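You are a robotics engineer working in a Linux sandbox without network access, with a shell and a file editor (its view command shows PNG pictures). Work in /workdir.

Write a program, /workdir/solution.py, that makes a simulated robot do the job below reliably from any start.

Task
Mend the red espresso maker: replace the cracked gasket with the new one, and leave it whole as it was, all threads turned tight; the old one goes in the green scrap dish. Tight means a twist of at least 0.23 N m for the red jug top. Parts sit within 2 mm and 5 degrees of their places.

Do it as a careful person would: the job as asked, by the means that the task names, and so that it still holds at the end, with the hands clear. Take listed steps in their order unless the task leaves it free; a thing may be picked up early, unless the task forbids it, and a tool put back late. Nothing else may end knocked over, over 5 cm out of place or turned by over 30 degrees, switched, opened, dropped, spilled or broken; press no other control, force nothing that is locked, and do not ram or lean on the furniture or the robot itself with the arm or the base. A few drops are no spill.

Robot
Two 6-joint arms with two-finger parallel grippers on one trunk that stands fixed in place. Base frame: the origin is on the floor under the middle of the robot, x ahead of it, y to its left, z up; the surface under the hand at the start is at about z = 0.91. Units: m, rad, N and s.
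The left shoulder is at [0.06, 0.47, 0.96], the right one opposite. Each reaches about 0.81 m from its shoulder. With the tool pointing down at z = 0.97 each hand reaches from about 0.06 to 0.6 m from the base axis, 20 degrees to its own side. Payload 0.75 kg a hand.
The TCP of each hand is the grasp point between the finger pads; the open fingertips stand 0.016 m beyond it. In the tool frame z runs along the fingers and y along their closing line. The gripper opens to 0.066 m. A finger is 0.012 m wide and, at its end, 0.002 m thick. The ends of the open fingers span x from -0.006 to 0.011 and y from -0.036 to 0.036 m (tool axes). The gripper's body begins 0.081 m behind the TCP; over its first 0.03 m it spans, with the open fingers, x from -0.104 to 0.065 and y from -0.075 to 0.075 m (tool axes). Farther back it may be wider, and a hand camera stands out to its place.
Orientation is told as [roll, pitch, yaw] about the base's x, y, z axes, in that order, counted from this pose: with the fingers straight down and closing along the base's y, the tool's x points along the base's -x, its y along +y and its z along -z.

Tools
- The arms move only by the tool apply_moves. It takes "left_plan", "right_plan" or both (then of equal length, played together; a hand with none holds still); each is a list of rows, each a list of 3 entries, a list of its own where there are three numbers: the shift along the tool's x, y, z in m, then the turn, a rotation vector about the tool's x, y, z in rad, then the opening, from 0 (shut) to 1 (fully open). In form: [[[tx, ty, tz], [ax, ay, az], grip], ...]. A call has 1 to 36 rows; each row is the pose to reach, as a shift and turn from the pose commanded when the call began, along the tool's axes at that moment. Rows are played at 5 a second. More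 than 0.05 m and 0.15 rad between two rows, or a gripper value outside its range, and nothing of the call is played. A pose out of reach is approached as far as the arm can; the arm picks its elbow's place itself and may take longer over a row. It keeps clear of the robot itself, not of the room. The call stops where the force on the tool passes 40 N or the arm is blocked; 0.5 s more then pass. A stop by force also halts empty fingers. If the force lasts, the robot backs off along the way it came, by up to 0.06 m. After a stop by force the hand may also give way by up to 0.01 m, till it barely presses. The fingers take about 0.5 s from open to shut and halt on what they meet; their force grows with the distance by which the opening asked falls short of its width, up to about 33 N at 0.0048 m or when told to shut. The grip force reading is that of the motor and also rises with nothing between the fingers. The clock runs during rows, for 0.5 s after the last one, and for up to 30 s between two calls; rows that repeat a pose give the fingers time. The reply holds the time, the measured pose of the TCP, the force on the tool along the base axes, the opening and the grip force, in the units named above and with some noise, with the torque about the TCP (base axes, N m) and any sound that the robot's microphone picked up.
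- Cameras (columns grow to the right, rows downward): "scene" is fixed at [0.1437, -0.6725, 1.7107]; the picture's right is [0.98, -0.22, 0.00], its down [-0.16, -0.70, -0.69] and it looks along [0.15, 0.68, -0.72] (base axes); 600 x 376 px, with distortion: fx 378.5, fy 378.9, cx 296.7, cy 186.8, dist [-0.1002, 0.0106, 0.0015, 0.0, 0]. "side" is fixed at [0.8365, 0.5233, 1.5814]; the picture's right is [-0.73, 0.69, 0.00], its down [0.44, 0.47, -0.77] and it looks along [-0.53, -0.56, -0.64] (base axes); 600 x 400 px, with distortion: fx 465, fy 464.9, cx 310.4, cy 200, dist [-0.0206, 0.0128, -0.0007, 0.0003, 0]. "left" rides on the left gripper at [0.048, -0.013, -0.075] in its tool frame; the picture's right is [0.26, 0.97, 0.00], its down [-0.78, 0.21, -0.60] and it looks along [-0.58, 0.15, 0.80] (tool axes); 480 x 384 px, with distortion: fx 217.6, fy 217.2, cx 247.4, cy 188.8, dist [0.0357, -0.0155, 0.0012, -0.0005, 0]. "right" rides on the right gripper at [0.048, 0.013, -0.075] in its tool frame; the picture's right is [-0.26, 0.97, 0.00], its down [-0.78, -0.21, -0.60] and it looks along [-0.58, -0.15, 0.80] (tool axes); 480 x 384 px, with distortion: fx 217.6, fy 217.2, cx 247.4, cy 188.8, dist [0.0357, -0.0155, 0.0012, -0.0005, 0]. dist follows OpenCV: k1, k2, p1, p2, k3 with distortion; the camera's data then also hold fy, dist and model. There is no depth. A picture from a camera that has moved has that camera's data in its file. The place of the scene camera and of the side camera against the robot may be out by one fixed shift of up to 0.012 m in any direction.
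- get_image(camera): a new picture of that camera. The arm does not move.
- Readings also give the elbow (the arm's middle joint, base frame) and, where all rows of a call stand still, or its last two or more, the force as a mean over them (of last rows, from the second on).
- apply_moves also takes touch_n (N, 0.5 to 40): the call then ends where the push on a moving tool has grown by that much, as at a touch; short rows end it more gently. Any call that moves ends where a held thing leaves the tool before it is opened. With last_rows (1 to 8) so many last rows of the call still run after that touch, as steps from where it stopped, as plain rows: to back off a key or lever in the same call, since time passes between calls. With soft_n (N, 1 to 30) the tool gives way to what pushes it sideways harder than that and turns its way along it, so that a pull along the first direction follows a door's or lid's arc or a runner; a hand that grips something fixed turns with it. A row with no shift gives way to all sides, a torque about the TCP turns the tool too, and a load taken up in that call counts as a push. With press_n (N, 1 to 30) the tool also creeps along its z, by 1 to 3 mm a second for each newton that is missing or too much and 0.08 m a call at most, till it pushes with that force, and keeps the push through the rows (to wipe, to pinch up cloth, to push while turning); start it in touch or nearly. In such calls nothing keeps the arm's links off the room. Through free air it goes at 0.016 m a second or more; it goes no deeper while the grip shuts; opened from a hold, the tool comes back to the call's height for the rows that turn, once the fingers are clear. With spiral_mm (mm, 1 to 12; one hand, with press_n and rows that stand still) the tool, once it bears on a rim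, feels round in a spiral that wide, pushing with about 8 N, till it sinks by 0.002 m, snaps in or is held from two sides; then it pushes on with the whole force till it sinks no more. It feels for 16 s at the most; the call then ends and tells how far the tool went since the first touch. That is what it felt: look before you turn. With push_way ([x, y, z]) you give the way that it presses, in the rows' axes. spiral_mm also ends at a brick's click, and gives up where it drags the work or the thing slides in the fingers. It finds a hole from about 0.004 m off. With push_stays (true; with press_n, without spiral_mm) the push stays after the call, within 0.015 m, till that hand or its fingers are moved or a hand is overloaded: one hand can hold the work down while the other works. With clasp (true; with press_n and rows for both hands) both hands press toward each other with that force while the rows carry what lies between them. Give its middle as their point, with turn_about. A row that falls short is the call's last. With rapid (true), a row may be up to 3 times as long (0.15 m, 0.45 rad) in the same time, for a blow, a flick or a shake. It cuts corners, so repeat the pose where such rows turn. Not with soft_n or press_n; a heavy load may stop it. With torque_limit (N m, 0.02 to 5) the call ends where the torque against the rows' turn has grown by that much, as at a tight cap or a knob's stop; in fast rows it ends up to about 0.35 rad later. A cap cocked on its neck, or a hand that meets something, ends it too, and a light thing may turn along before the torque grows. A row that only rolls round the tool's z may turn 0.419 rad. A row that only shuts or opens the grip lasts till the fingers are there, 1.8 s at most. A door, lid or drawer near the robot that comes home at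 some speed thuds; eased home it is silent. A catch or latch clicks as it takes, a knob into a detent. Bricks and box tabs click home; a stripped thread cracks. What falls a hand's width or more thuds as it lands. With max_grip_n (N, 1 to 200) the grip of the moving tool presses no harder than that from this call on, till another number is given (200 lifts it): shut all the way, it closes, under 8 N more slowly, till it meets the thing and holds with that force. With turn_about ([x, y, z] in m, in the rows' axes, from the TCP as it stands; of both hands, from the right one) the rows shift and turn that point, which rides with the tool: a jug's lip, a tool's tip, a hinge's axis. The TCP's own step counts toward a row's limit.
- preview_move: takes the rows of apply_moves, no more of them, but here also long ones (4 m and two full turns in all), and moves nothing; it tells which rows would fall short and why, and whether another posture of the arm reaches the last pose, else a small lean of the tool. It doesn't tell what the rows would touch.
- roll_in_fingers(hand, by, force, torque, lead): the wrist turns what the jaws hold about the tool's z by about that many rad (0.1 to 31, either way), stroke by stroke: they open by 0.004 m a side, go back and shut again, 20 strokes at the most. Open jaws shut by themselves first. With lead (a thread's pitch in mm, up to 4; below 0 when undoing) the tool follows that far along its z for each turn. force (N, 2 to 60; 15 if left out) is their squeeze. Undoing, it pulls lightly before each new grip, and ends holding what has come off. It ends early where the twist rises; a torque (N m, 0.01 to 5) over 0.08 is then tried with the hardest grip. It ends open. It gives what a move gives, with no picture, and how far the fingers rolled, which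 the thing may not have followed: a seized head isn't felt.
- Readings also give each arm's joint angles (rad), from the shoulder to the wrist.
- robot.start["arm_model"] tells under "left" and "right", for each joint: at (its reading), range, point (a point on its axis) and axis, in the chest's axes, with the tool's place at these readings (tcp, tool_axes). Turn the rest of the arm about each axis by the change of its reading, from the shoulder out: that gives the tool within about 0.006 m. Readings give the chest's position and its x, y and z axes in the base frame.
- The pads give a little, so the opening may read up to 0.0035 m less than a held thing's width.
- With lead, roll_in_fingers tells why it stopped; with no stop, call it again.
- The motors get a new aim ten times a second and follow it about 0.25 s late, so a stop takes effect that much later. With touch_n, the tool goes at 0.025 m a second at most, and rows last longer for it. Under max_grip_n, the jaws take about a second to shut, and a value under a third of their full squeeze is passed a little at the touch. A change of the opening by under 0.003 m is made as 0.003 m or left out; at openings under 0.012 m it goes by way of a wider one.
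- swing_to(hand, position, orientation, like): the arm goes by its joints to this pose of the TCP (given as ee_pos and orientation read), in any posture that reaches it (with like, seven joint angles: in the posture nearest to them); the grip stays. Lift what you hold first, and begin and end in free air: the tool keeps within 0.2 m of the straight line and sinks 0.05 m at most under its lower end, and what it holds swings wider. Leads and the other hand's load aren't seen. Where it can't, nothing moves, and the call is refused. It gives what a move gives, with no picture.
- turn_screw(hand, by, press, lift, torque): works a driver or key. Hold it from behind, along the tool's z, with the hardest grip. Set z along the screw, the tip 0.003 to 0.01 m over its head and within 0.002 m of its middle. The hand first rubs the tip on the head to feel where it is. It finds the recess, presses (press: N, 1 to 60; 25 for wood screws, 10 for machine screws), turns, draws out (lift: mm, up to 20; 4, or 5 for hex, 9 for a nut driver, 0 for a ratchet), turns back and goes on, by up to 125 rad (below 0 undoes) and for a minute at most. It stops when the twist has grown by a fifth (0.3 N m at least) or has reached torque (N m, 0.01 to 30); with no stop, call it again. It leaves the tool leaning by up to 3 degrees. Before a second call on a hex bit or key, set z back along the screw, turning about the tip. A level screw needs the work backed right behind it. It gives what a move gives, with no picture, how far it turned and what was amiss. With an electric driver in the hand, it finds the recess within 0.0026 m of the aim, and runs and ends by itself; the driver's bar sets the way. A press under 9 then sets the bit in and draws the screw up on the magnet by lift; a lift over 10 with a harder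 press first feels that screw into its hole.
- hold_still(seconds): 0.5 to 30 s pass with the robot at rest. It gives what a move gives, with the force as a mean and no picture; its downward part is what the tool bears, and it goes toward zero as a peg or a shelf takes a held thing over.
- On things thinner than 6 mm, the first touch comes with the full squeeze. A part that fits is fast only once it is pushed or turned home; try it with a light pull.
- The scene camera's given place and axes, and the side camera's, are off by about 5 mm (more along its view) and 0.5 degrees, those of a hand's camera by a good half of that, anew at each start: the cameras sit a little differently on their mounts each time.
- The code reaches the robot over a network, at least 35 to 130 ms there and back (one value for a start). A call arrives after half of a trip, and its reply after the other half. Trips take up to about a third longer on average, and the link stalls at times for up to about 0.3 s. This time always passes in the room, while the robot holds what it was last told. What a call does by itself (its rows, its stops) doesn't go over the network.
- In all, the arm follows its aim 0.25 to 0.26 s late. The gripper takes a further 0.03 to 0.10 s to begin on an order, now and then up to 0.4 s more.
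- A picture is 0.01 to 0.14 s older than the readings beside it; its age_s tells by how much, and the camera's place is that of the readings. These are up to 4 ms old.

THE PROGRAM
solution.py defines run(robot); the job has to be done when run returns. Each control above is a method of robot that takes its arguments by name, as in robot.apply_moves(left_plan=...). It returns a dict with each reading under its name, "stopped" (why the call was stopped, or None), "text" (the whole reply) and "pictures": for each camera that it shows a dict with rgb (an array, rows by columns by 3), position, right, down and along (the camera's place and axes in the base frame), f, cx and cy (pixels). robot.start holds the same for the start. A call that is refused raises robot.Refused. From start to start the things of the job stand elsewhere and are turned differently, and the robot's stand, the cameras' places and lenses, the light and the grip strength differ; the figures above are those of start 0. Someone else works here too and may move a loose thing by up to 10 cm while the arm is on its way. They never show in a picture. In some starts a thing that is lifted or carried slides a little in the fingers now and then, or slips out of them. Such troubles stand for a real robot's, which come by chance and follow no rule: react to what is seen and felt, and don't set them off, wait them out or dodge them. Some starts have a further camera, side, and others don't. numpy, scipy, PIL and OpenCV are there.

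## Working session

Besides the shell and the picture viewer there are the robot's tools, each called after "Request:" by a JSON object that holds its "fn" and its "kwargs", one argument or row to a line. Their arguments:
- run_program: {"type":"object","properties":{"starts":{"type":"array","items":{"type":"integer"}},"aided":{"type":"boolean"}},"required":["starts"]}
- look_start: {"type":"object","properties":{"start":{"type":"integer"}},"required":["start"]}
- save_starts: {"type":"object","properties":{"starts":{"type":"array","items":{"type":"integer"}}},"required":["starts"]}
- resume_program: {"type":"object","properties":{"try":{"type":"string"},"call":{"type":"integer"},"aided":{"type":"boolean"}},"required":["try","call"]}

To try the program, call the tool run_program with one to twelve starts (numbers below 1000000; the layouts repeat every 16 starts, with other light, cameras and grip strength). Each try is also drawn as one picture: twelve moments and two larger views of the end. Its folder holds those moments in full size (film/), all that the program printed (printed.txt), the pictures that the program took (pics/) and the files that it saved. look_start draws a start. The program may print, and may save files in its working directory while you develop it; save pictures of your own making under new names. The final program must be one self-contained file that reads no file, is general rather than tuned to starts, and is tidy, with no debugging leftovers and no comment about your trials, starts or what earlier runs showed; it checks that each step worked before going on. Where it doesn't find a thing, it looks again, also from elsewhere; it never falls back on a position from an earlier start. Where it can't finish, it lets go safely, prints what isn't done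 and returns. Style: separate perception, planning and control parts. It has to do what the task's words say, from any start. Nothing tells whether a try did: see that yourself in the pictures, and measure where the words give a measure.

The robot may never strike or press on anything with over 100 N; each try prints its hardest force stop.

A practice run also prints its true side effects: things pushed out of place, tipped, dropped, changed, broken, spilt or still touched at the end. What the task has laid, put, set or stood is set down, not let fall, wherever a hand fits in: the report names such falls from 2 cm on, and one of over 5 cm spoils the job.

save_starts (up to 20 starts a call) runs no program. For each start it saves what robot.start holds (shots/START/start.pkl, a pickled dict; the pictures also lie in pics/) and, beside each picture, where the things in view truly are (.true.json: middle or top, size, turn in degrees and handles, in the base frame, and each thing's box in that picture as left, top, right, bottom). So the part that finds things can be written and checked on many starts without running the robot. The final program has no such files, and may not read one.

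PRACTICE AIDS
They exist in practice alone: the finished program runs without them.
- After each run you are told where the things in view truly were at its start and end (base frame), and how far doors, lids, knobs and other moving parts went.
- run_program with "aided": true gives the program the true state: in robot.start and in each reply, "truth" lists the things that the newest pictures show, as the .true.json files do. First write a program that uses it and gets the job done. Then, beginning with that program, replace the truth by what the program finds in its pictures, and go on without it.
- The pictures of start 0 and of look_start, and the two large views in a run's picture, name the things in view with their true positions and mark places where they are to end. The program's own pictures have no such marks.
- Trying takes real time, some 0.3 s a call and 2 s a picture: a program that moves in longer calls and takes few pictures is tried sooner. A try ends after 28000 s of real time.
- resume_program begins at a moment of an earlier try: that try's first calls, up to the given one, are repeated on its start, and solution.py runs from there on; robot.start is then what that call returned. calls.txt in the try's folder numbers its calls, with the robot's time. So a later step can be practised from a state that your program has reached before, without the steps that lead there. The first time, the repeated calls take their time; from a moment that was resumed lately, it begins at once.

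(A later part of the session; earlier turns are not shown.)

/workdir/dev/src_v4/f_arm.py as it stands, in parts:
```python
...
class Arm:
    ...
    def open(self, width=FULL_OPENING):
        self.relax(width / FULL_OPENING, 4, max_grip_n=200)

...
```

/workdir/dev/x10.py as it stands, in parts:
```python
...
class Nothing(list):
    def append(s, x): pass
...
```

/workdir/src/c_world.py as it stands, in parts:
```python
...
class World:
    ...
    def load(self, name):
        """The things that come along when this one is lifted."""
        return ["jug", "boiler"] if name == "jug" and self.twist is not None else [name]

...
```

Request:
{"fn": "run_program", "kwargs": {
  "starts": [96,97,98,99,100,101,102,103,104,105,106,108]
}}

```text
start 96: the program ran to its end; ended at 694 s after 451 calls; force stops 0; side effects: none; picture: runs/054_start96/film.png
truly, at the start (base frame, m): two-cup boiler middle [0.379, 0.115, 0.939], turned -136.0 degrees; new gasket middle [0.442, -0.023, 0.932], turned -96.0 degrees; red jug top middle [0.387, 0.123, 1.013], turned -136.0 degrees; scrap top [0.485, 0.299, 0.914], turned 148.0 degrees; green scrap dish middle [0.485, 0.299, 0.919], turned 148.0 degrees; spares box middle [0.442, -0.023, 0.92], turned -96.0 degrees; kitchen scale tare button middle [0.664, 0.185, 0.929], slid to -0.0 (shut 0.0, open 0.002)
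truly, at the end (base frame, m): two-cup boiler middle [0.378, 0.111, 0.939], turned -146.0 degrees; new gasket middle [0.379, 0.111, 0.971], turned -61.0 degrees; red jug top middle [0.388, 0.116, 1.013], turned -149.0 degrees; cracked gasket middle [0.486, 0.298, 0.916], turned -122.0 degrees; scrap top [0.485, 0.299, 0.914], turned 148.0 degrees; green scrap dish middle [0.485, 0.299, 0.919], turned 148.0 degrees
truly, parts that move: kitchen scale tare button slides from 0 (shut) to 2 (open) mm: -0 at the start, -0 to -0 on the way, -0 at the end; top cutlery unit drawer slides from 0 (shut) to 475 (open) mm: 0 at the start, 0 to 0 on the way, 0 at the end; pantry cupboard drawer slides from 0 (shut) to 475 (open) mm: 0 at the start, 0 to 0 on the way, 0 at the end; second cutlery unit drawer slides from 0 (shut) to 475 (open) mm: 0 at the start, 0 to 0 on the way, 0 at the end
Setback: the jug does not come to stand.
The jug is turned with 0.77 N m, to -1 degrees from where it was.

start 97: the program ran to its end; ended at 669 s after 444 calls; force stops 0; side effects: none; picture: runs/054_start97/film.png
truly, at the start (base frame, m): two-cup boiler middle [0.381, 0.118, 0.939], turned -35.0 degrees; new gasket middle [0.332, -0.042, 0.932], turned -103.0 degrees; red jug top middle [0.372, 0.125, 1.013], turned -35.0 degrees; scrap top [0.441, 0.405, 0.914], turned -58.0 degrees; green scrap dish middle [0.441, 0.405, 0.919], turned -58.0 degrees; espresso cup middle [0.595, -0.27, 0.938], turned 150.0 degrees; kitchen scale tare button middle [0.614, 0.185, 0.929], slid to -0.0 (shut 0.0, open 0.002); spares box middle [0.332, -0.042, 0.92], turned -103.0 degrees
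truly, at the end (base frame, m): two-cup boiler middle [0.381, 0.118, 0.939], turned -34.0 degrees; new gasket middle [0.38, 0.119, 0.971], turned -29.0 degrees; red jug top middle [0.372, 0.125, 1.013], turned -37.0 degrees; cracked gasket middle [0.442, 0.405, 0.916], turned -69.0 degrees; scrap top [0.441, 0.405, 0.914], turned -58.0 degrees; green scrap dish middle [0.441, 0.405, 0.919], turned -58.0 degrees; espresso cup middle [0.595, -0.27, 0.938], turned 150.0 degrees
truly, parts that move: kitchen scale tare button slides from 0 (shut) to 2 (open) mm: -0 at the start, -0 to -0 on the way, -0 at the end; pantry cupboard drawer slides from 0 (shut) to 475 (open) mm: 0 at the start, 0 to 0 on the way, 0 at the end; top cutlery unit drawer slides from 0 (shut) to 475 (open) mm: 0 at the start, 0 to 0 on the way, 0 at the end; second cutlery unit drawer slides from 0 (shut) to 475 (open) mm: 0 at the start, 0 to 0 on the way, 0 at the end
The jug is turned with 0.38 N m, to -2 degrees from where it was.

start 98: the program ran to its end; ended at 1060 s after 694 calls; force stops 0; side effects: none; picture: runs/054_start98/film.png
truly, at the start (base frame, m): two-cup boiler middle [0.358, 0.191, 0.939], turned -116.0 degrees; new gasket middle [0.386, -0.037, 0.932], turned -52.0 degrees; red jug top middle [0.363, 0.201, 1.013], turned -116.0 degrees; scrap top [0.364, 0.348, 0.914], turned -105.0 degrees; green scrap dish middle [0.364, 0.348, 0.919], turned -105.0 degrees; espresso cup middle [0.595, -0.27, 0.938], turned 150.0 degrees; pantry cupboard drawer middle [0.49, 0.285, 0.781], slid to 0.0 (shut 0.0, open 0.475); kitchen scale tare button middle [0.614, 0.185, 0.929], slid to -0.0 (shut 0.0, open 0.002)
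truly, at the end (base frame, m): two-cup boiler middle [0.348, 0.204, 0.939], turned -117.0 degrees; new gasket middle [0.348, 0.204, 0.971], turned -58.0 degrees; red jug top middle [0.354, 0.214, 1.013], turned -116.0 degrees; cracked gasket middle [0.365, 0.35, 0.916], turned -86.0 degrees; scrap top [0.364, 0.348, 0.914], turned -105.0 degrees; green scrap dish middle [0.364, 0.348, 0.919], turned -105.0 degrees; espresso cup middle [0.595, -0.27, 0.938], turned 150.0 degrees
truly, parts that move: pantry cupboard drawer slides from 0 (shut) to 475 (open) mm: 0 at the start, 0 to 0 on the way, 0 at the end; kitchen scale tare button slides from 0 (shut) to 2 (open) mm: -0 at the start, -0 to -0 on the way, -0 at the end; top cutlery unit drawer slides from 0 (shut) to 475 (open) mm: 0 at the start, 0 to 0 on the way, 0 at the end; second cutlery unit drawer slides from 0 (shut) to 475 (open) mm: 0 at the start, 0 to 0 on the way, 0 at the end
Setback: the jug has moved.
The jug is turned with 0.60 N m, to -11 degrees from where it was.
It does not feel sealed, so the pot is opened again.
The jug is turned with 0.50 N m, to 2 degrees from where it was.

start 99: the program ran to its end; ended at 747 s after 493 calls; force stops 0; side effects: none; picture: runs/054_start99/film.png
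truly, at the start (base frame, m): two-cup boiler middle [0.451, 0.159, 0.939], turned -105.0 degrees; new gasket middle [0.334, 0.035, 0.932], turned -101.0 degrees; red jug top middle [0.454, 0.17, 1.013], turned -105.0 degrees; scrap top [0.463, 0.33, 0.914], turned 15.0 degrees; spares box middle [0.334, 0.035, 0.92], turned -101.0 degrees; green scrap dish middle [0.463, 0.33, 0.919], turned 15.0 degrees; kitchen scale tare button middle [0.614, 0.235, 0.929], slid to -0.0 (shut 0.0, open 0.002); pantry cupboard drawer middle [0.49, 0.335, 0.781], slid to 0.0 (shut 0.0, open 0.475); espresso cup middle [0.595, -0.22, 0.938], turned 150.0 degrees
truly, at the end (base frame, m): two-cup boiler middle [0.452, 0.159, 0.939], turned -102.0 degrees; new gasket middle [0.452, 0.159, 0.971], turned -56.0 degrees; red jug top middle [0.455, 0.171, 1.013], turned -104.0 degrees; cracked gasket middle [0.464, 0.323, 0.916], turned -115.0 degrees; scrap top [0.465, 0.324, 0.914], turned 15.0 degrees; green scrap dish middle [0.465, 0.324, 0.919], turned 15.0 degrees; pantry cupboard drawer middle [0.49, 0.335, 0.781], slid to 0.0 (shut 0.0, open 0.475)
truly, parts that move: kitchen scale tare button slides from 0 (shut) to 2 (open) mm: -0 at the start, -0 to -0 on the way, -0 at the end; pantry cupboard drawer slides from 0 (shut) to 475 (open) mm: 0 at the start, 0 to 0 on the way, 0 at the end; top cutlery unit drawer slides from 0 (shut) to 475 (open) mm: 0 at the start, 0 to 0 on the way, 0 at the end; second cutlery unit drawer slides from 0 (shut) to 475 (open) mm: 0 at the start, 0 to 0 on the way, 0 at the end
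Setback: the plate is not where it was.
Setback: the fingers did not close rightly on the plate.
Setback: the plate has moved.
Setback: the jug is not where it was.
Setback: the jug is not where it was.
The jug is turned with 0.53 N m, to -0 degrees from where it was.

start 100: the program ran to its end; ended at 597 s after 397 calls; force stops 0; side effects: none; picture: runs/054_start100/film.png
truly, at the start (base frame, m): two-cup boiler middle [0.355, 0.215, 0.939], turned -54.0 degrees; new gasket middle [0.316, -0.045, 0.932], turned -87.0 degrees; red jug top middle [0.348, 0.224, 1.013], turned -54.0 degrees; scrap top [0.393, 0.355, 0.914], turned -74.0 degrees; green scrap dish middle [0.393, 0.355, 0.919], turned -74.0 degrees; espresso cup middle [0.595, -0.27, 0.938], turned 150.0 degrees
truly, at the end (base frame, m): two-cup boiler middle [0.355, 0.215, 0.939], turned -55.0 degrees; new gasket middle [0.355, 0.215, 0.971], turned 47.0 degrees; red jug top middle [0.348, 0.224, 1.013], turned -55.0 degrees; cracked gasket middle [0.394, 0.355, 0.916], turned -157.0 degrees; scrap top [0.393, 0.355, 0.914], turned -74.0 degrees; green scrap dish middle [0.393, 0.355, 0.919], turned -74.0 degrees; espresso cup middle [0.595, -0.27, 0.938], turned 150.0 degrees
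truly, parts that move: pantry cupboard drawer slides from 0 (shut) to 475 (open) mm: 0 at the start, 0 to 0 on the way, 0 at the end; kitchen scale tare button slides from 0 (shut) to 2 (open) mm: -0 at the start, -0 to -0 on the way, -0 at the end; top cutlery unit drawer slides from 0 (shut) to 475 (open) mm: 0 at the start, 0 to 0 on the way, 0 at the end; second cutlery unit drawer slides from 0 (shut) to 475 (open) mm: 0 at the start, 0 to 0 on the way, 0 at the end
The jug is turned with 0.56 N m, to 1 degrees from where it was.

start 101: the program ran to its end; ended at 2030 s after 1293 calls; force stops 0; side effects: none; picture: runs/054_start101/film.png
truly, at the start (base frame, m): two-cup boiler middle [0.356, 0.046, 0.939], turned -94.0 degrees; new gasket middle [0.435, -0.077, 0.932], turned -87.0 degrees; red jug top middle [0.357, 0.058, 1.013], turned -94.0 degrees; scrap top [0.461, 0.187, 0.914], turned -12.0 degrees; spares box middle [0.435, -0.077, 0.92], turned -87.0 degrees; green scrap dish middle [0.461, 0.187, 0.919], turned -12.0 degrees; kitchen scale tare button middle [0.614, 0.135, 0.929], slid to -0.0 (shut 0.0, open 0.002); saucer middle [0.63, -0.14, 0.918], turned -90.0 degrees; top cutlery unit drawer middle [0.49, -0.198, 0.78], slid to 0.0 (shut 0.0, open 0.475); pantry cupboard drawer middle [0.49, 0.235, 0.781], slid to 0.0 (shut 0.0, open 0.475)
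truly, at the end (base frame, m): two-cup boiler middle [0.289, -0.073, 0.939], turned 103.0 degrees; new gasket middle [0.289, -0.073, 0.971], turned -121.0 degrees; red jug top middle [0.291, -0.084, 1.013], turned 101.0 degrees; cracked gasket middle [0.462, 0.187, 0.916], turned -76.0 degrees; scrap top [0.461, 0.187, 0.914], turned -12.0 degrees; green scrap dish middle [0.461, 0.187, 0.919], turned -12.0 degrees; espresso cup middle [0.595, -0.32, 0.938], turned 150.0 degrees
truly, parts that move: kitchen scale tare button slides from 0 (shut) to 2 (open) mm: -0 at the start, -0 to -0 on the way, -0 at the end; top cutlery unit drawer slides from 0 (shut) to 475 (open) mm: 0 at the start, 0 to 0 on the way, 0 at the end; pantry cupboard drawer slides from 0 (shut) to 475 (open) mm: 0 at the start, 0 to 0 on the way, 0 at the end
Setback: the jug is not where it was.
Setback: the jug is not where it was.
Setback: the jug is not where it was.
The jug is turned with 0.58 N m, to -12 degrees from where it was.
It does not feel sealed, so the pot is opened again.
The jug is turned with 0.58 N m, to -7 degrees from where it was.
It does not feel sealed, so the pot is opened again.
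The jug is turned with 0.11 N m, to -20 degrees from where it was.
It does not feel sealed, so the pot is opened again.
Setback: the jug has moved.
The jug is turned with 0.57 N m, to -2 degrees from where it was.
Stopped, as no hand can bring the jug to its place. Not done: stand the pot where it stood.

start 102: the program ran to its end; ended at 510 s after 345 calls; force stops 0; side effects: none; picture: runs/054_start102/film.png
truly, at the start (base frame, m): two-cup boiler middle [0.346, 0.201, 0.939], turned -146.0 degrees; new gasket middle [0.325, 0.072, 0.932], turned -80.0 degrees; red jug top middle [0.355, 0.207, 1.013], turned -146.0 degrees; scrap top [0.339, 0.379, 0.914], turned 178.0 degrees; green scrap dish middle [0.339, 0.379, 0.919], turned 178.0 degrees; kitchen scale tare button middle [0.614, 0.285, 0.929], slid to -0.0 (shut 0.0, open 0.002); pantry cupboard drawer middle [0.49, 0.385, 0.781], slid to 0.0 (shut 0.0, open 0.475); spares box middle [0.325, 0.072, 0.92], turned -80.0 degrees; kitchen scale middle [0.7, 0.34, 0.919], turned -90.0 degrees; saucer middle [0.65, 0.15, 0.918], turned -90.0 degrees
truly, at the end (base frame, m): two-cup boiler middle [0.347, 0.204, 0.939], turned 176.0 degrees; two-cup funnel middle [0.347, 0.205, 0.944], turned 176.0 degrees; new gasket middle [0.347, 0.204, 0.971], turned -56.0 degrees; filter plate middle [0.347, 0.204, 0.974], turned -166.0 degrees; red jug top middle [0.418, 0.318, 0.943], turned -90.0 degrees; cracked gasket middle [0.333, 0.385, 0.916], turned 171.0 degrees; scrap top [0.331, 0.386, 0.914], turned -177.0 degrees; green scrap dish middle [0.331, 0.386, 0.919], turned -177.0 degrees; pantry cupboard drawer middle [0.49, 0.385, 0.781], slid to 0.0 (shut 0.0, open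 0.475); spares box middle [0.325, 0.072, 0.92], turned -80.0 degrees
truly, parts that move: kitchen scale tare button slides from 0 (shut) to 2 (open) mm: -0 at the start, -0 to -0 on the way, -0 at the end; pantry cupboard drawer slides from 0 (shut) to 475 (open) mm: 0 at the start, 0 to 0 on the way, 0 at the end; top cutlery unit drawer slides from 0 (shut) to 475 (open) mm: 0 at the start, 0 to 0 on the way, 0 at the end; second cutlery unit drawer slides from 0 (shut) to 475 (open) mm: 0 at the start, 0 to 0 on the way, 0 at the end
Setback: the jug has moved.
Setback: the jug has moved.
Setback: the jug is not where it was.
Setback: the jug is not where it was.
Setback: the jug is not where it was.
Setback: the jug is not where it was.
Setback: the jug is not where it was.
Stopped, as the jug is not where it was. Not done: screw the jug on tight; stand the pot where it stood.

start 103: the program ran to its end; ended at 1020 s after 657 calls; force stops 0; side effects: none; picture: runs/054_start103/film.png
truly, at the start (base frame, m): two-cup boiler middle [0.421, 0.177, 0.939], turned -100.0 degrees; new gasket middle [0.447, -0.022, 0.932], turned -92.0 degrees; red jug top middle [0.423, 0.188, 1.013], turned -100.0 degrees; scrap top [0.556, 0.311, 0.914], turned -101.0 degrees; green scrap dish middle [0.556, 0.311, 0.919], turned -101.0 degrees; espresso cup middle [0.645, -0.32, 0.938], turned 150.0 degrees
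truly, at the end (base frame, m): two-cup boiler middle [0.42, 0.178, 0.939], turned -100.0 degrees; new gasket middle [0.42, 0.178, 0.971], turned 7.0 degrees; red jug top middle [0.422, 0.189, 1.013], turned -101.0 degrees; cracked gasket middle [0.557, 0.315, 0.916], turned -164.0 degrees; scrap top [0.556, 0.311, 0.914], turned -101.0 degrees; green scrap dish middle [0.556, 0.311, 0.919], turned -101.0 degrees
truly, parts that move: kitchen scale tare button slides from 0 (shut) to 2 (open) mm: -0 at the start, -0 to -0 on the way, -0 at the end; pantry cupboard drawer slides from 0 (shut) to 475 (open) mm: 0 at the start, 0 to 0 on the way, 0 at the end; top cutlery unit drawer slides from 0 (shut) to 475 (open) mm: 0 at the start, 0 to 0 on the way, 0 at the end
The jug is turned with 0.56 N m, to -5 degrees from where it was.
It does not feel sealed, so the pot is opened again.
The jug is turned with 0.59 N m, to 0 degrees from where it was.

start 104: the program ran to its end; ended at 1759 s after 1111 calls; force stops 0; side effects: none; picture: runs/054_start104/film.png
truly, at the start (base frame, m): two-cup boiler middle [0.347, 0.155, 0.939], turned -125.0 degrees; new gasket middle [0.32, -0.076, 0.932], turned -75.0 degrees; red jug top middle [0.354, 0.164, 1.013], turned -125.0 degrees; scrap top [0.455, 0.361, 0.914], turned -61.0 degrees; green scrap dish middle [0.455, 0.361, 0.919], turned -61.0 degrees; espresso cup middle [0.595, -0.32, 0.938], turned 150.0 degrees; pantry cupboard drawer middle [0.49, 0.235, 0.781], slid to 0.0 (shut 0.0, open 0.475); kitchen scale tare button middle [0.614, 0.135, 0.929], slid to -0.0 (shut 0.0, open 0.002)
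truly, at the end (base frame, m): two-cup boiler middle [0.334, 0.154, 0.939], turned -130.0 degrees; new gasket middle [0.334, 0.154, 0.971], turned -49.0 degrees; red jug top middle [0.342, 0.162, 1.013], turned -131.0 degrees; cracked gasket middle [0.456, 0.363, 0.916], turned -94.0 degrees; scrap top [0.455, 0.361, 0.914], turned -61.0 degrees; green scrap dish middle [0.455, 0.361, 0.919], turned -61.0 degrees; espresso cup middle [0.595, -0.32, 0.938], turned 150.0 degrees; spares box middle [0.321, -0.073, 0.92], turned -75.0 degrees
truly, parts that move: pantry cupboard drawer slides from 0 (shut) to 475 (open) mm: 0 at the start, 0 to 0 on the way, 0 at the end; kitchen scale tare button slides from 0 (shut) to 2 (open) mm: -0 at the start, -0 to -0 on the way, -0 at the end; top cutlery unit drawer slides from 0 (shut) to 475 (open) mm: 0 at the start, 0 to 0 on the way, 0 at the end; second cutlery unit drawer slides from 0 (shut) to 475 (open) mm: 0 at the start, 0 to 0 on the way, 0 at the end
Setback: the jug has moved.
The jug is turned with 0.53 N m, to 2 degrees from where it was.
It does not feel sealed, so the pot is opened again.
The jug is turned with 0.12 N m, to -18 degrees from where it was.
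It does not feel sealed, so the pot is opened again.
The jug is turned with 0.52 N m, to 4 degrees from where it was.
It does not feel sealed, so the pot is opened again.
The jug is turned with 0.58 N m, to 2 degrees from where it was.

start 105: the program ran to its end; ended at 705 s after 474 calls; force stops 0; side effects: none; picture: runs/054_start105/film.png
truly, at the start (base frame, m): two-cup boiler middle [0.398, 0.24, 0.939], turned -145.0 degrees; new gasket middle [0.511, -0.094, 0.932], turned -99.0 degrees; red jug top middle [0.407, 0.247, 1.013], turned -145.0 degrees; scrap top [0.521, 0.389, 0.914], turned -106.0 degrees; green scrap dish middle [0.521, 0.389, 0.919], turned -106.0 degrees; espresso cup middle [0.645, -0.32, 0.938], turned 150.0 degrees; pantry cupboard drawer middle [0.54, 0.235, 0.781], slid to 0.0 (shut 0.0, open 0.475)
truly, at the end (base frame, m): two-cup boiler middle [0.397, 0.241, 0.939], turned -146.0 degrees; new gasket middle [0.397, 0.241, 0.971], turned -93.0 degrees; red jug top middle [0.407, 0.247, 1.013], turned -147.0 degrees; cracked gasket middle [0.519, 0.388, 0.916], turned -99.0 degrees; scrap top [0.521, 0.389, 0.914], turned -106.0 degrees; green scrap dish middle [0.521, 0.389, 0.919], turned -106.0 degrees
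truly, parts that move: pantry cupboard drawer slides from 0 (shut) to 475 (open) mm: 0 at the start, 0 to 0 on the way, 0 at the end; kitchen scale tare button slides from 0 (shut) to 2 (open) mm: -0 at the start, -0 to -0 on the way, -0 at the end; top cutlery unit drawer slides from 0 (shut) to 475 (open) mm: 0 at the start, 0 to 0 on the way, 0 at the end; second cutlery unit drawer slides from 0 (shut) to 475 (open) mm: 0 at the start, 0 to 0 on the way, 0 at the end
Setback: the plate is not where it was.
The jug is turned with 0.53 N m, to 1 degrees from where it was.

start 106: the program ran to its end; ended at 778 s after 516 calls; force stops 0; side effects: none; picture: runs/054_start106/film.png
truly, at the start (base frame, m): two-cup boiler middle [0.357, 0.094, 0.939], turned -53.0 degrees; new gasket middle [0.445, -0.043, 0.932], turned -115.0 degrees; red jug top middle [0.351, 0.104, 1.013], turned -53.0 degrees; scrap top [0.46, 0.256, 0.914], turned -19.0 degrees; green scrap dish middle [0.46, 0.256, 0.919], turned -19.0 degrees; spares box middle [0.445, -0.043, 0.92], turned -115.0 degrees; kitchen scale tare button middle [0.614, 0.185, 0.929], slid to -0.0 (shut 0.0, open 0.002); espresso cup middle [0.595, -0.27, 0.938], turned 150.0 degrees; pantry cupboard drawer middle [0.49, 0.285, 0.781], slid to 0.0 (shut 0.0, open 0.475)
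truly, at the end (base frame, m): two-cup boiler middle [0.356, 0.095, 0.939], turned -53.0 degrees; new gasket middle [0.356, 0.096, 0.971], turned -30.0 degrees; red jug top middle [0.35, 0.104, 1.013], turned -54.0 degrees; cracked gasket middle [0.461, 0.26, 0.916], turned -89.0 degrees; scrap top [0.463, 0.262, 0.914], turned -18.0 degrees; green scrap dish middle [0.463, 0.262, 0.919], turned -18.0 degrees; espresso cup middle [0.595, -0.27, 0.938], turned 150.0 degrees
truly, parts that move: kitchen scale tare button slides from 0 (shut) to 2 (open) mm: -0 at the start, -0 to -0 on the way, -0 at the end; pantry cupboard drawer slides from 0 (shut) to 475 (open) mm: 0 at the start, 0 to 0 on the way, 0 at the end; top cutlery unit drawer slides from 0 (shut) to 475 (open) mm: 0 at the start, 0 to 0 on the way, 0 at the end; second cutlery unit drawer slides from 0 (shut) to 475 (open) mm: 0 at the start, 0 to 0 on the way, 0 at the end
Setback: the plate is not where it was.
Setback: the new gasket is not where it was.
Setback: the new gasket has moved.
Setback: the fingers did not close rightly on the new gasket.
Setback: the fingers did not close rightly on the plate.
The jug is turned with 0.64 N m, to -1 degrees from where it was.

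start 108: the program ran to its end; ended at 722 s after 448 calls; force stops 0; side effects: none; picture: runs/054_start108/film.png
truly, at the start (base frame, m): two-cup boiler middle [0.404, -0.144, 0.939], turned -147.0 degrees; new gasket middle [0.372, -0.017, 0.932], turned -110.0 degrees; red jug top middle [0.414, -0.138, 1.013], turned -147.0 degrees; scrap top [0.462, 0.298, 0.914], turned -154.0 degrees; spares box middle [0.372, -0.017, 0.92], turned -110.0 degrees; green scrap dish middle [0.462, 0.298, 0.919], turned -154.0 degrees; espresso cup middle [0.595, -0.27, 0.938], turned 150.0 degrees; kitchen scale tare button middle [0.614, 0.185, 0.929], slid to -0.0 (shut 0.0, open 0.002); top cutlery unit drawer middle [0.49, -0.148, 0.78], slid to 0.0 (shut 0.0, open 0.475); saucer middle [0.63, -0.09, 0.918], turned -90.0 degrees; saucer middle [0.65, 0.05, 0.918], turned -90.0 degrees
truly, at the end (base frame, m): two-cup boiler middle [0.403, -0.145, 0.939], turned -146.0 degrees; new gasket middle [0.402, -0.145, 0.971], turned -40.0 degrees; red jug top middle [0.412, -0.139, 1.013], turned -146.0 degrees; cracked gasket middle [0.462, 0.297, 0.916], turned -90.0 degrees; scrap top [0.462, 0.298, 0.914], turned -154.0 degrees; green scrap dish middle [0.462, 0.298, 0.919], turned -154.0 degrees; espresso cup middle [0.595, -0.27, 0.938], turned 150.0 degrees
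truly, parts that move: kitchen scale tare button slides from 0 (shut) to 2 (open) mm: -0 at the start, -0 to -0 on the way, -0 at the end; top cutlery unit drawer slides from 0 (shut) to 475 (open) mm: 0 at the start, 0 to 0 on the way, 0 at the end; pantry cupboard drawer slides from 0 (shut) to 475 (open) mm: 0 at the start, 0 to 0 on the way, 0 at the end; second cutlery unit drawer slides from 0 (shut) to 475 (open) mm: 0 at the start, 0 to 0 on the way, 0 at the end
The jug is turned with 0.51 N m, to -0 degrees from where it was.
```

View /workdir/runs/054_start102/film.png

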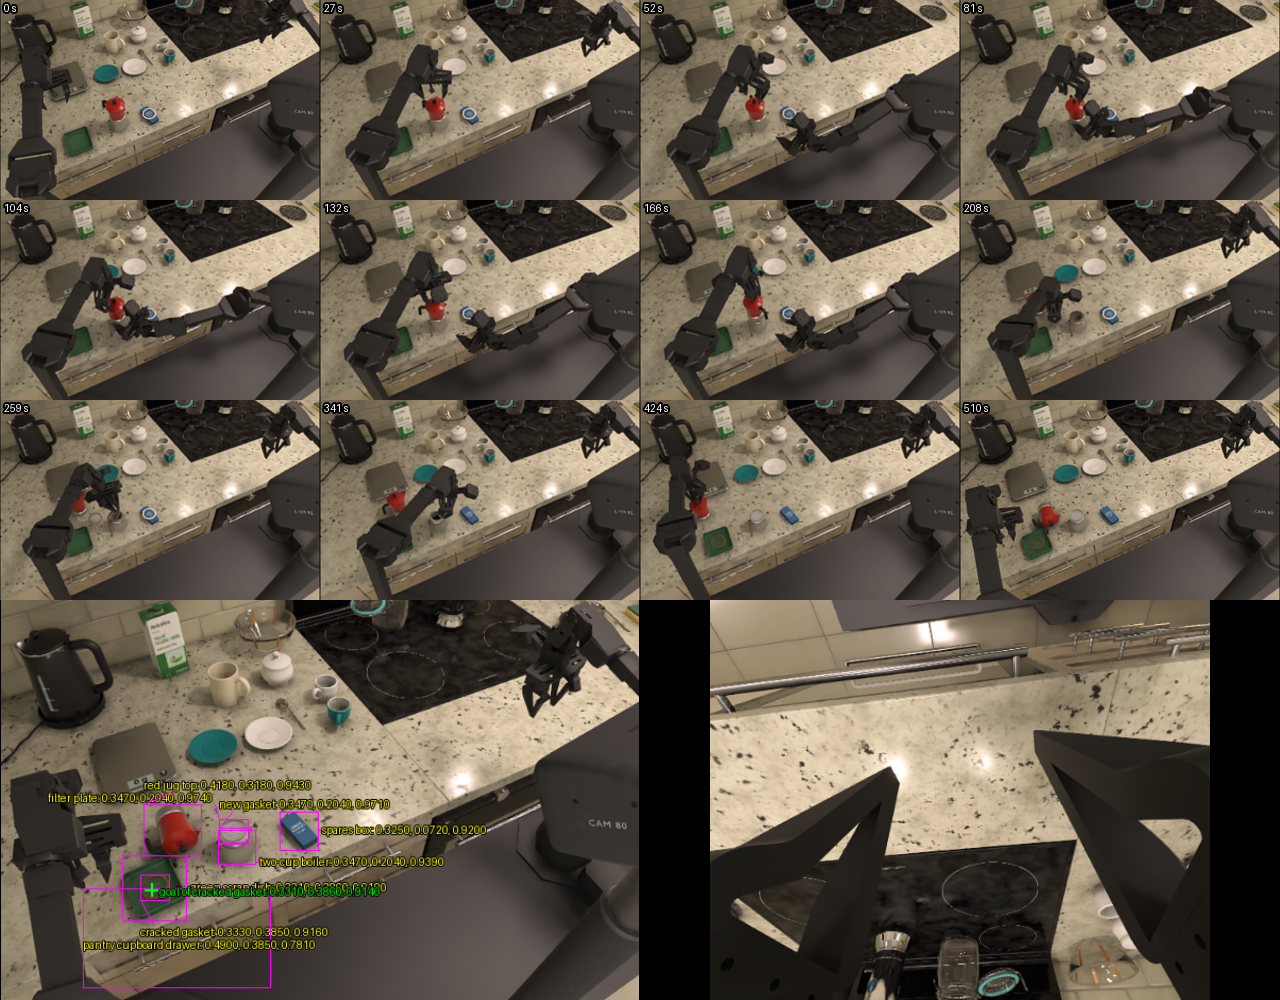

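```bash
cd /workdir; ls runs/054_start102 runs/054_start102/pics | head -150 | tr '\n' ' '; echo; sed -n '262,345p' runs/054_start102/calls.txt | cut -c1-200
```

```text
runs/054_start102: calls.txt film film.png pics printed.txt solution.py  runs/054_start102/pics: 000_left.json 000_left.png 000_right.json 000_right.png 000_scene.json 000_scene.png 000_side.json 000_side.png 002_left.json 002_left.png 004_left.json 004_left.png 007_left.json 007_left.png 009_right.json 009_right.png 012_right.json 012_right.png 014_right.json 014_right.png 017_left.json 017_left.png 021_left.json 021_left.png 024_left.json 024_left.png 030_left.json 030_left.png 034_left.json 034_left.png 039_left.json 039_left.png 042_right.json 042_right.png 045_right.json 045_right.png 051_right.json 051_right.png 058_right.json 058_right.png 073_left.json 073_left.png 076_left.json 076_left.png 103_left.json 103_left.png 106_left.json 106_left.png 119_left.json 119_left.png 122_left.json 122_left.png 125_left.json 125_left.png 131_right.json 131_right.png 134_right.json 134_right.png 139_left.json 139_left.png 143_left.json 143_left.png 148_left.json 148_left.png 151_left.json 151_left.png 154_left.json 154_left.png 160_left.json 160_left.png 169_left.json 169_left.png 175_left.json 175_left.png 178_left.json 178_left.png 190_left.json 190_left.png 201_left.json 201_left.png 205_left.json 205_left.png 208_left.json 208_left.png 215_left.json 215_left.png 222_left.json 222_left.png 226_left.json 226_left.png 230_left.json 230_left.png 234_left.json 234_left.png 237_left.json 237_left.png 245_left.json 245_left.png 249_left.json 249_left.png 253_left.json 253_left.png 262_left.json 262_left.png 264_left.json 264_left.png 268_left.json 268_left.png 274_left.json 274_left.png 279_left.json 279_left.png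 294_left.json 294_left.png 307_left.json 307_left.png 309_left.json 309_left.png 313_left.json 313_left.png 316_left.json 316_left.png 320_left.json 320_left.png 324_left.json 324_left.png 333_left.json 333_left.png 335_left.json 335_left.png 338_left.json 338_left.png 340_left.json 340_left.png 342_left.json 342_left.png 345_left.json 345_left.png 348_left.json 348_left.png 350_left.json 
262 400.4 s apply_moves
263 403.0 s apply_moves
264 404.4 s apply_moves
265 405.7 s apply_moves
266 405.8 s get_image
267 408.6 s swing_to
268 408.7 s get_image
269 410.5 s swing_to
270 411.9 s swing_to
271 413.3 s apply_moves
272 413.5 s get_image
273 415.6 s swing_to
274 417.0 s apply_moves
275 417.2 s get_image
276 419.2 s swing_to
277 420.6 s swing_to
278 422.1 s apply_moves
279 422.2 s get_image
280 424.2 s apply_moves
281 425.9 s apply_moves
282 426.0 s get_image
283 428.3 s apply_moves
284 429.8 s apply_moves
285 436.4 s apply_moves
286 437.2 s swing_to
287 438.9 s apply_moves
288 440.3 s apply_moves
289 441.2 s swing_to
290 442.7 s apply_moves
291 442.8 s get_image
292 445.0 s swing_to
293 445.1 s get_image
294 447.0 s swing_to
295 447.1 s get_image
296 449.2 s swing_to
297 449.4 s get_image
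298 451.8 s swing_to
299 452.0 s get_image
300 454.1 s swing_to
301 455.5 s apply_moves
302 455.6 s get_image
303 457.9 s swing_to
304 459.3 s apply_moves
305 459.4 s get_image
306 461.9 s swing_to
307 462.0 s get_image
308 464.2 s swing_to
309 464.3 s get_image
310 466.4 s swing_to
311 466.5 s get_image
312 469.1 s swing_to
313 469.2 s get_image
314 471.4 s swing_to
315 472.8 s apply_moves
316 472.9 s get_image
317 475.2 s swing_to
318 476.6 s apply_moves
319 476.8 s get_image
320 479.3 s swing_to
321 479.4 s get_image
322 481.7 s swing_to
323 481.8 s get_image
324 484.0 s swing_to
325 484.1 s get_image
326 486.7 s swing_to
327 486.8 s get_image
328 488.8 s swing_to
329 490.2 s apply_moves
330 490.4 s get_image
331 492.5 s swing_to
332 493.9 s apply_moves
333 494.0 s get_image
334 496.5 s swing_to
335 496.6 s get_image
336 498.7 s swing_to
337 498.8 s get_image
338 501.0 s swing_to
339 501.1 s get_image
340 503.6 s swing_to
341 503.8 s get_image
342 506.0 s swing_to
343 507.4 s apply_moves
344 507.5 s get_image
345 510.0 s swing_to
```

```bash
cd /workdir; cat > dev/pm.py <<'EOF'
import sys,glob,cv2,numpy as np,json
run,lo,hi=sys.argv[1],int(sys.argv[2]),int(sys.argv[3]); cols=int(sys.argv[4]) if len(sys.argv)>4 else 4
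fs=[f for f in sorted(glob.glob('/workdir/runs/%s/pics/*.png'%run),key=lambda f:int(f.split('/')[-1].split('_')[0])) if lo<=int(f.split('/')[-1].split('_')[0])<=hi]
ims=[]
for f in fs:
    im=cv2.resize(cv2.imread(f),(480,384)); im=(255*(im/255.)**0.75).astype(np.uint8); j=json.load(open(f[:-3]+'json'))
    cv2.putText(im,f.split('/')[-1][:-4]+' '+str(np.round(j.get('position',[0]),3)),(4,14),0,0.5,(0,255,255),1); ims.append(im)
M=np.zeros((384*((len(ims)+cols-1)//cols),480*cols,3),np.uint8)
for k,i in enumerate(ims): M[k//cols*384:k//cols*384+384,k%cols*480:k%cols*480+480]=i
cv2.imwrite('/workdir/pics/m.png',M); print(len(ims))
EOF
python3 dev/pm.py 054_start102 274 335; cat runs/054_start102/pics/294_left.json | head -c 700; head -12 runs/054_start102/calls.txt
```

```text
11
{"position": [0.3057, 0.2241, 1.0809], "right": [0.4533, 0.8912, -0.0183], "down": [0.7239, -0.356, 0.591], "along": [0.5203, -0.2811, -0.8065], "f": 217.6, "cx": 247.4, "cy": 188.8, "fy": 217.2, "dist": [0.0357, -0.0155, 0.0012, -0.0005, 0], "model": "radial", "age_s": 0.055}1 1.6 s swing_to
2 1.7 s get_image
3 4.3 s swing_to
4 4.5 s get_image
5 7.3 s swing_to
6 7.4 s get_image
7 10.1 s swing_to
8 10.2 s get_image
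9 12.8 s swing_to
10 12.9 s get_image
11 15.9 s swing_to
12 16.1 s get_image
```

View /workdir/pics/m.png

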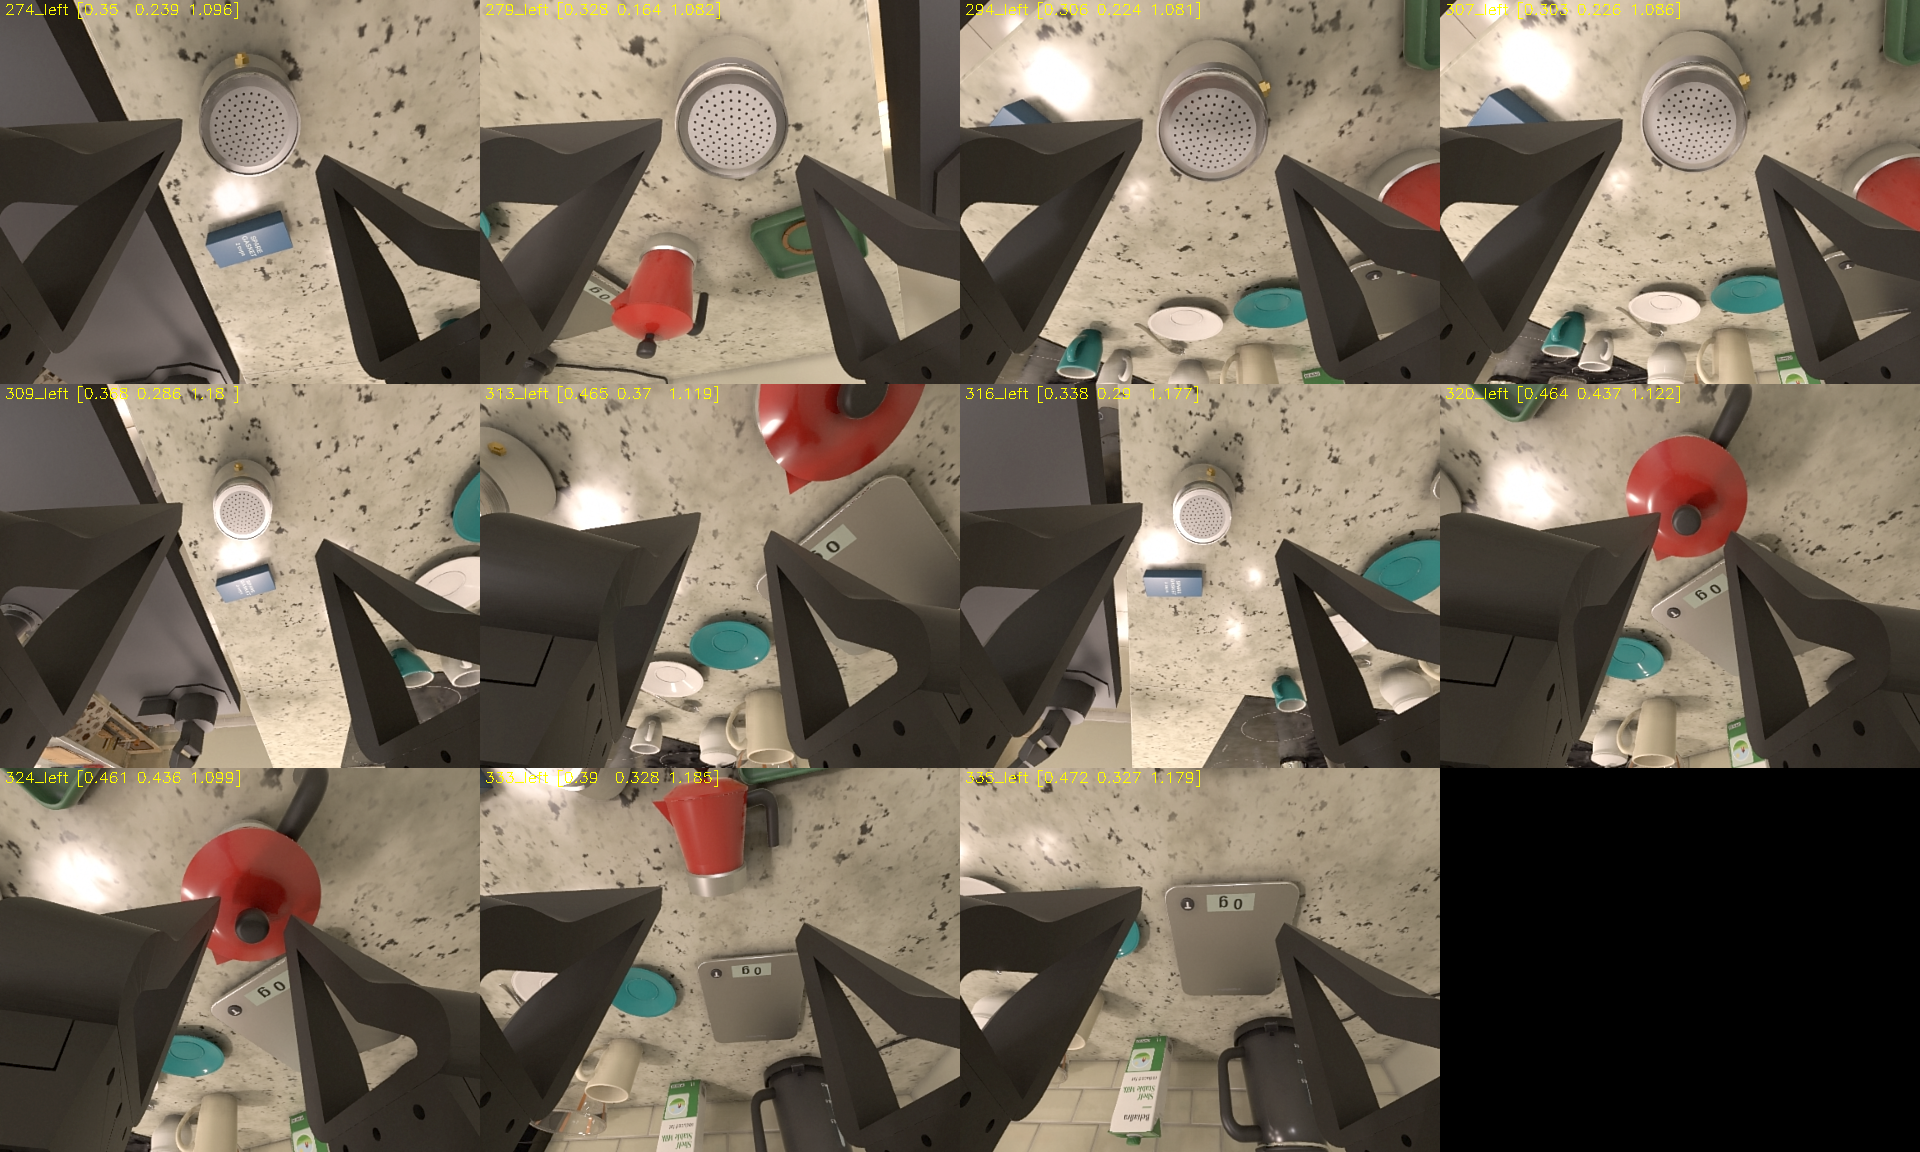

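```bash
cd /workdir; cat > dev/cs.py <<'EOF'
# long apply_moves directly followed by a swing: stopped moves
import sys,glob
for d in sorted(glob.glob('/workdir/runs/%s_*'%sys.argv[1])):
    L=[l.split() for l in open(d+'/calls.txt')]; t=[float(l[1]) for l in L]; pic=0; out=[]
    for k in range(1,len(L)-1):
        if L[k][3]=='apply_moves' and L[k+1][3]=='swing_to' and t[k+1]-t[k]<1.05: out.append('%s(%.0fs,%.1f)'%(L[k][0],t[k],t[k]-t[k-1]))
    print(d.split('/')[-1],' '.join(out))
EOF
python3 dev/cs.py 054; python3 dev/cs.py 053; grep setup runs/053_start37/log.txt runs/052_start21/log.txt
```

```text
054_start100 80(124s,4.0) 257(392s,1.4) 309(469s,1.4)
054_start101 129(202s,4.0) 232(364s,1.9) 241(378s,3.0) 587(917s,4.1) 851(1335s,4.0) 1092(1715s,4.0)
054_start102 55(84s,1.3) 77(120s,4.0) 155(237s,1.6) 285(436s,6.6) 288(440s,1.4)
054_start103 75(119s,4.0) 146(230s,1.3) 434(677s,4.1)
054_start104 57(93s,4.1) 137(219s,1.4) 428(673s,4.1) 681(1073s,4.1) 903(1427s,4.1) 1076(1706s,1.3)
054_start105 74(112s,4.0) 153(228s,1.6) 165(245s,1.5) 274(408s,3.3) 277(412s,1.4) 389(585s,1.4) 416(624s,1.2)
054_start106 71(108s,4.0) 121(189s,4.7) 124(192s,1.4) 176(269s,3.3) 317(485s,1.3)
054_start108 77(124s,4.1)
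054_start96 55(87s,4.0)
054_start97 75(114s,4.0) 255(385s,1.2)
054_start98 59(95s,4.0) 398(612s,1.3) 454(693s,1.2) 475(726s,4.1)
054_start99 81(124s,4.0) 129(203s,4.4) 132(207s,1.4) 163(252s,1.5) 264(409s,1.4) 338(521s,2.4) 341(525s,1.4) 355(544s,2.7) 358(547s,1.4)
053_start18 52(82s,4.0) 406(626s,1.2)
053_start19 71(100s,4.0) 150(218s,1.5) 282(414s,3.2) 285(418s,1.4) 460(675s,4.0)
053_start2 70(104s,4.0) 146(217s,2.3) 155(230s,2.1) 267(399s,1.4)
053_start22 71(106s,4.0) 146(220s,1.3) 247(374s,1.4) 370(555s,1.3)
053_start26 75(113s,4.0)
053_start27 69(102s,4.0) 434(644s,4.0) 486(722s,1.1)
053_start28 70(106s,4.0) 235(358s,1.4) 294(446s,1.2)
053_start37 47(66s,1.1) 70(102s,4.0) 393(594s,1.2) 461(693s,4.0)
053_start39 81(124s,4.0) 415(632s,4.0) 512(782s,1.2)
053_start4 91(140s,4.0) 165(255s,2.8) 275(421s,1.4)
053_start41 71(102s,3.9) 271(401s,1.2) 301(446s,4.2) 347(513s,1.4) 360(534s,1.4) 386(571s,1.1)
053_start46 81(129s,4.0)
runs/053_start37/log.txt:14 setup left (335.0 90.0 h0.0 t0.0 y51) 84.0000
runs/053_start37/log.txt:378 setup left (334.9 88.6 h0.0 t0.0 y44) 78.0000
runs/053_start37/log.txt:424 setup left (335.1 87.1 h0.0 t0.0 y42) 78.0000
runs/053_start37/log.txt:602 setup left (332.9 91.4 h0.0 t0.0 y40) 78.0000
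runs/052_start21/log.txt:14 setup left (320.0 90.0 h0.0 t0.0 y57) 90.0000
runs/052_start21/log.txt:360 setup left (322.9 87.9 h0.0 t0.0 y57) 84.0000
runs/052_start21/log.txt:409 setup left (321.0 85.9 h0.0 t0.0 y50) 78.0000
runs/052_start21/log.txt:577 setup left (318.8 99.2 h0.0 t0.0 y54) 78.0000
runs/052_start21/log.txt:630 setup left (318.4 96.9 h0.0 t0.0 y48) 78.0000
runs/052_start21/log.txt:804 setup left (318.1 100.4 h0.0 t0.0 y50) 78.0000
runs/052_start21/log.txt:856 setup left (314.7 98.4 h0.0 t0.0 y44) 78.0000
runs/052_start21/log.txt:1051 setup left (310.1 104.1 h0.0 t0.0 y39) 78.0000
```

View /workdir/runs/054_start101/film.png

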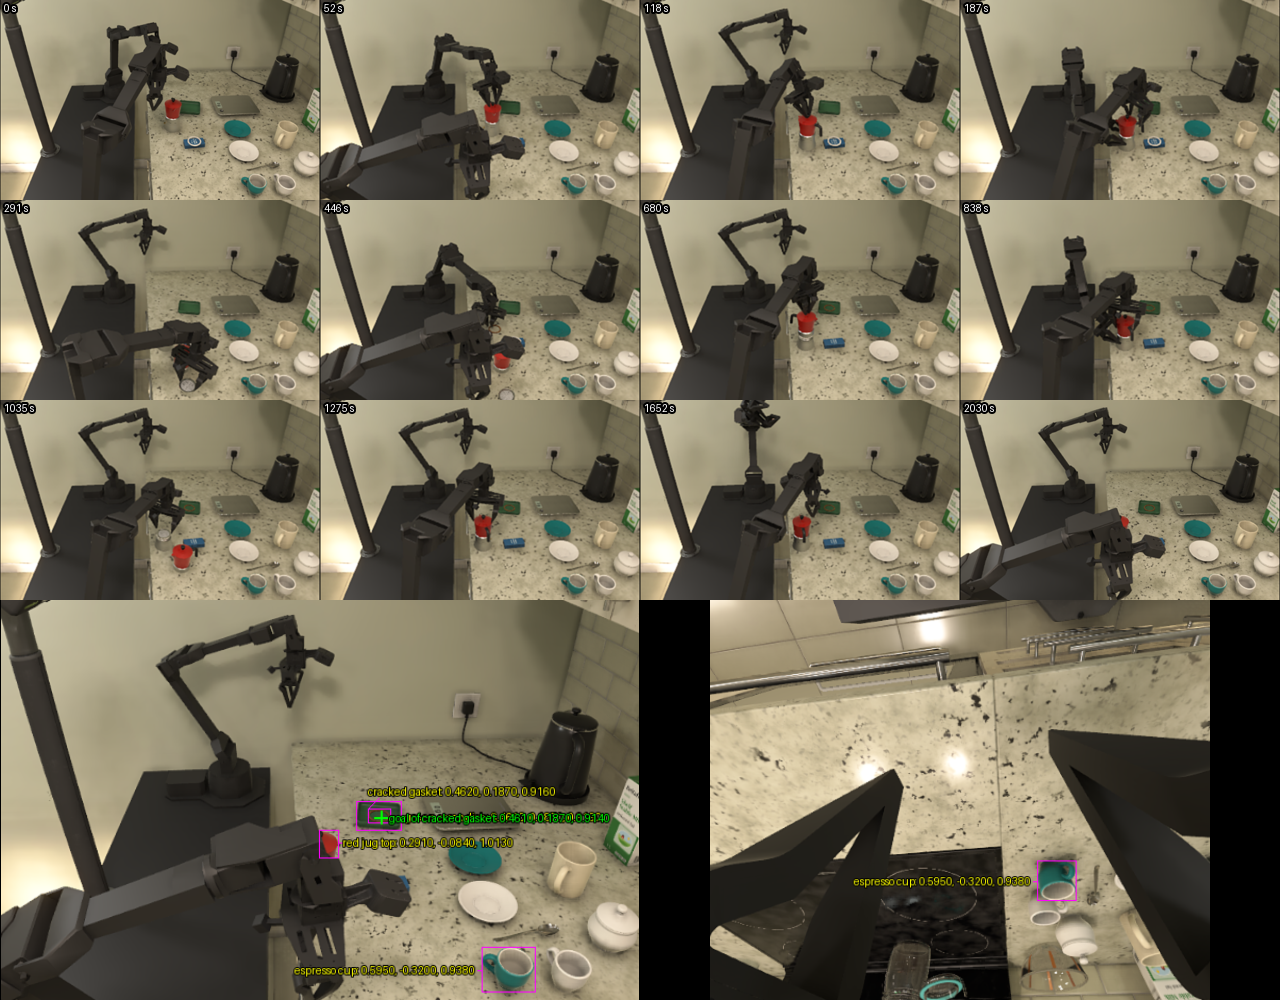

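```bash
cd /workdir; python3 dev/pm.py 054_start101 2 100 5; awk '$1<=100 && $4!="apply_moves"' runs/054_start101/calls.txt | tr '\n' ';'
```

```text
24
1 1.7 s swing_to;2 1.8 s get_image;3 4.4 s swing_to;4 4.5 s get_image;5 7.4 s swing_to;6 7.5 s get_image;7 10.3 s swing_to;8 10.5 s get_image;9 13.0 s swing_to;10 13.1 s get_image;11 16.0 s swing_to;12 16.1 s get_image;13 21.4 s swing_to;14 21.5 s get_image;15 28.1 s swing_to;17 29.7 s get_image;20 32.7 s get_image;24 38.7 s get_image;32 50.4 s get_image;36 55.2 s get_image;37 58.0 s swing_to;38 60.2 s swing_to;40 61.7 s get_image;43 64.5 s get_image;44 67.0 s swing_to;45 69.0 s swing_to;46 69.2 s get_image;47 73.1 s swing_to;48 75.2 s swing_to;49 75.3 s get_image;52 78.3 s get_image;53 81.0 s swing_to;54 83.1 s swing_to;55 83.2 s get_image;56 87.0 s swing_to;57 89.2 s swing_to;58 89.3 s get_image;61 92.3 s get_image;62 95.0 s swing_to;63 97.1 s swing_to;64 97.2 s get_image;65 101.2 s swing_to;66 103.4 s swing_to;67 103.5 s get_image;70 106.6 s get_image;75 119.1 s get_image;82 129.2 s get_image;86 134.0 s get_image;87 137.4 s swing_to;88 139.2 s swing_to;89 139.3 s get_image;93 145.0 s get_image;97 150.0 s get_image;
```

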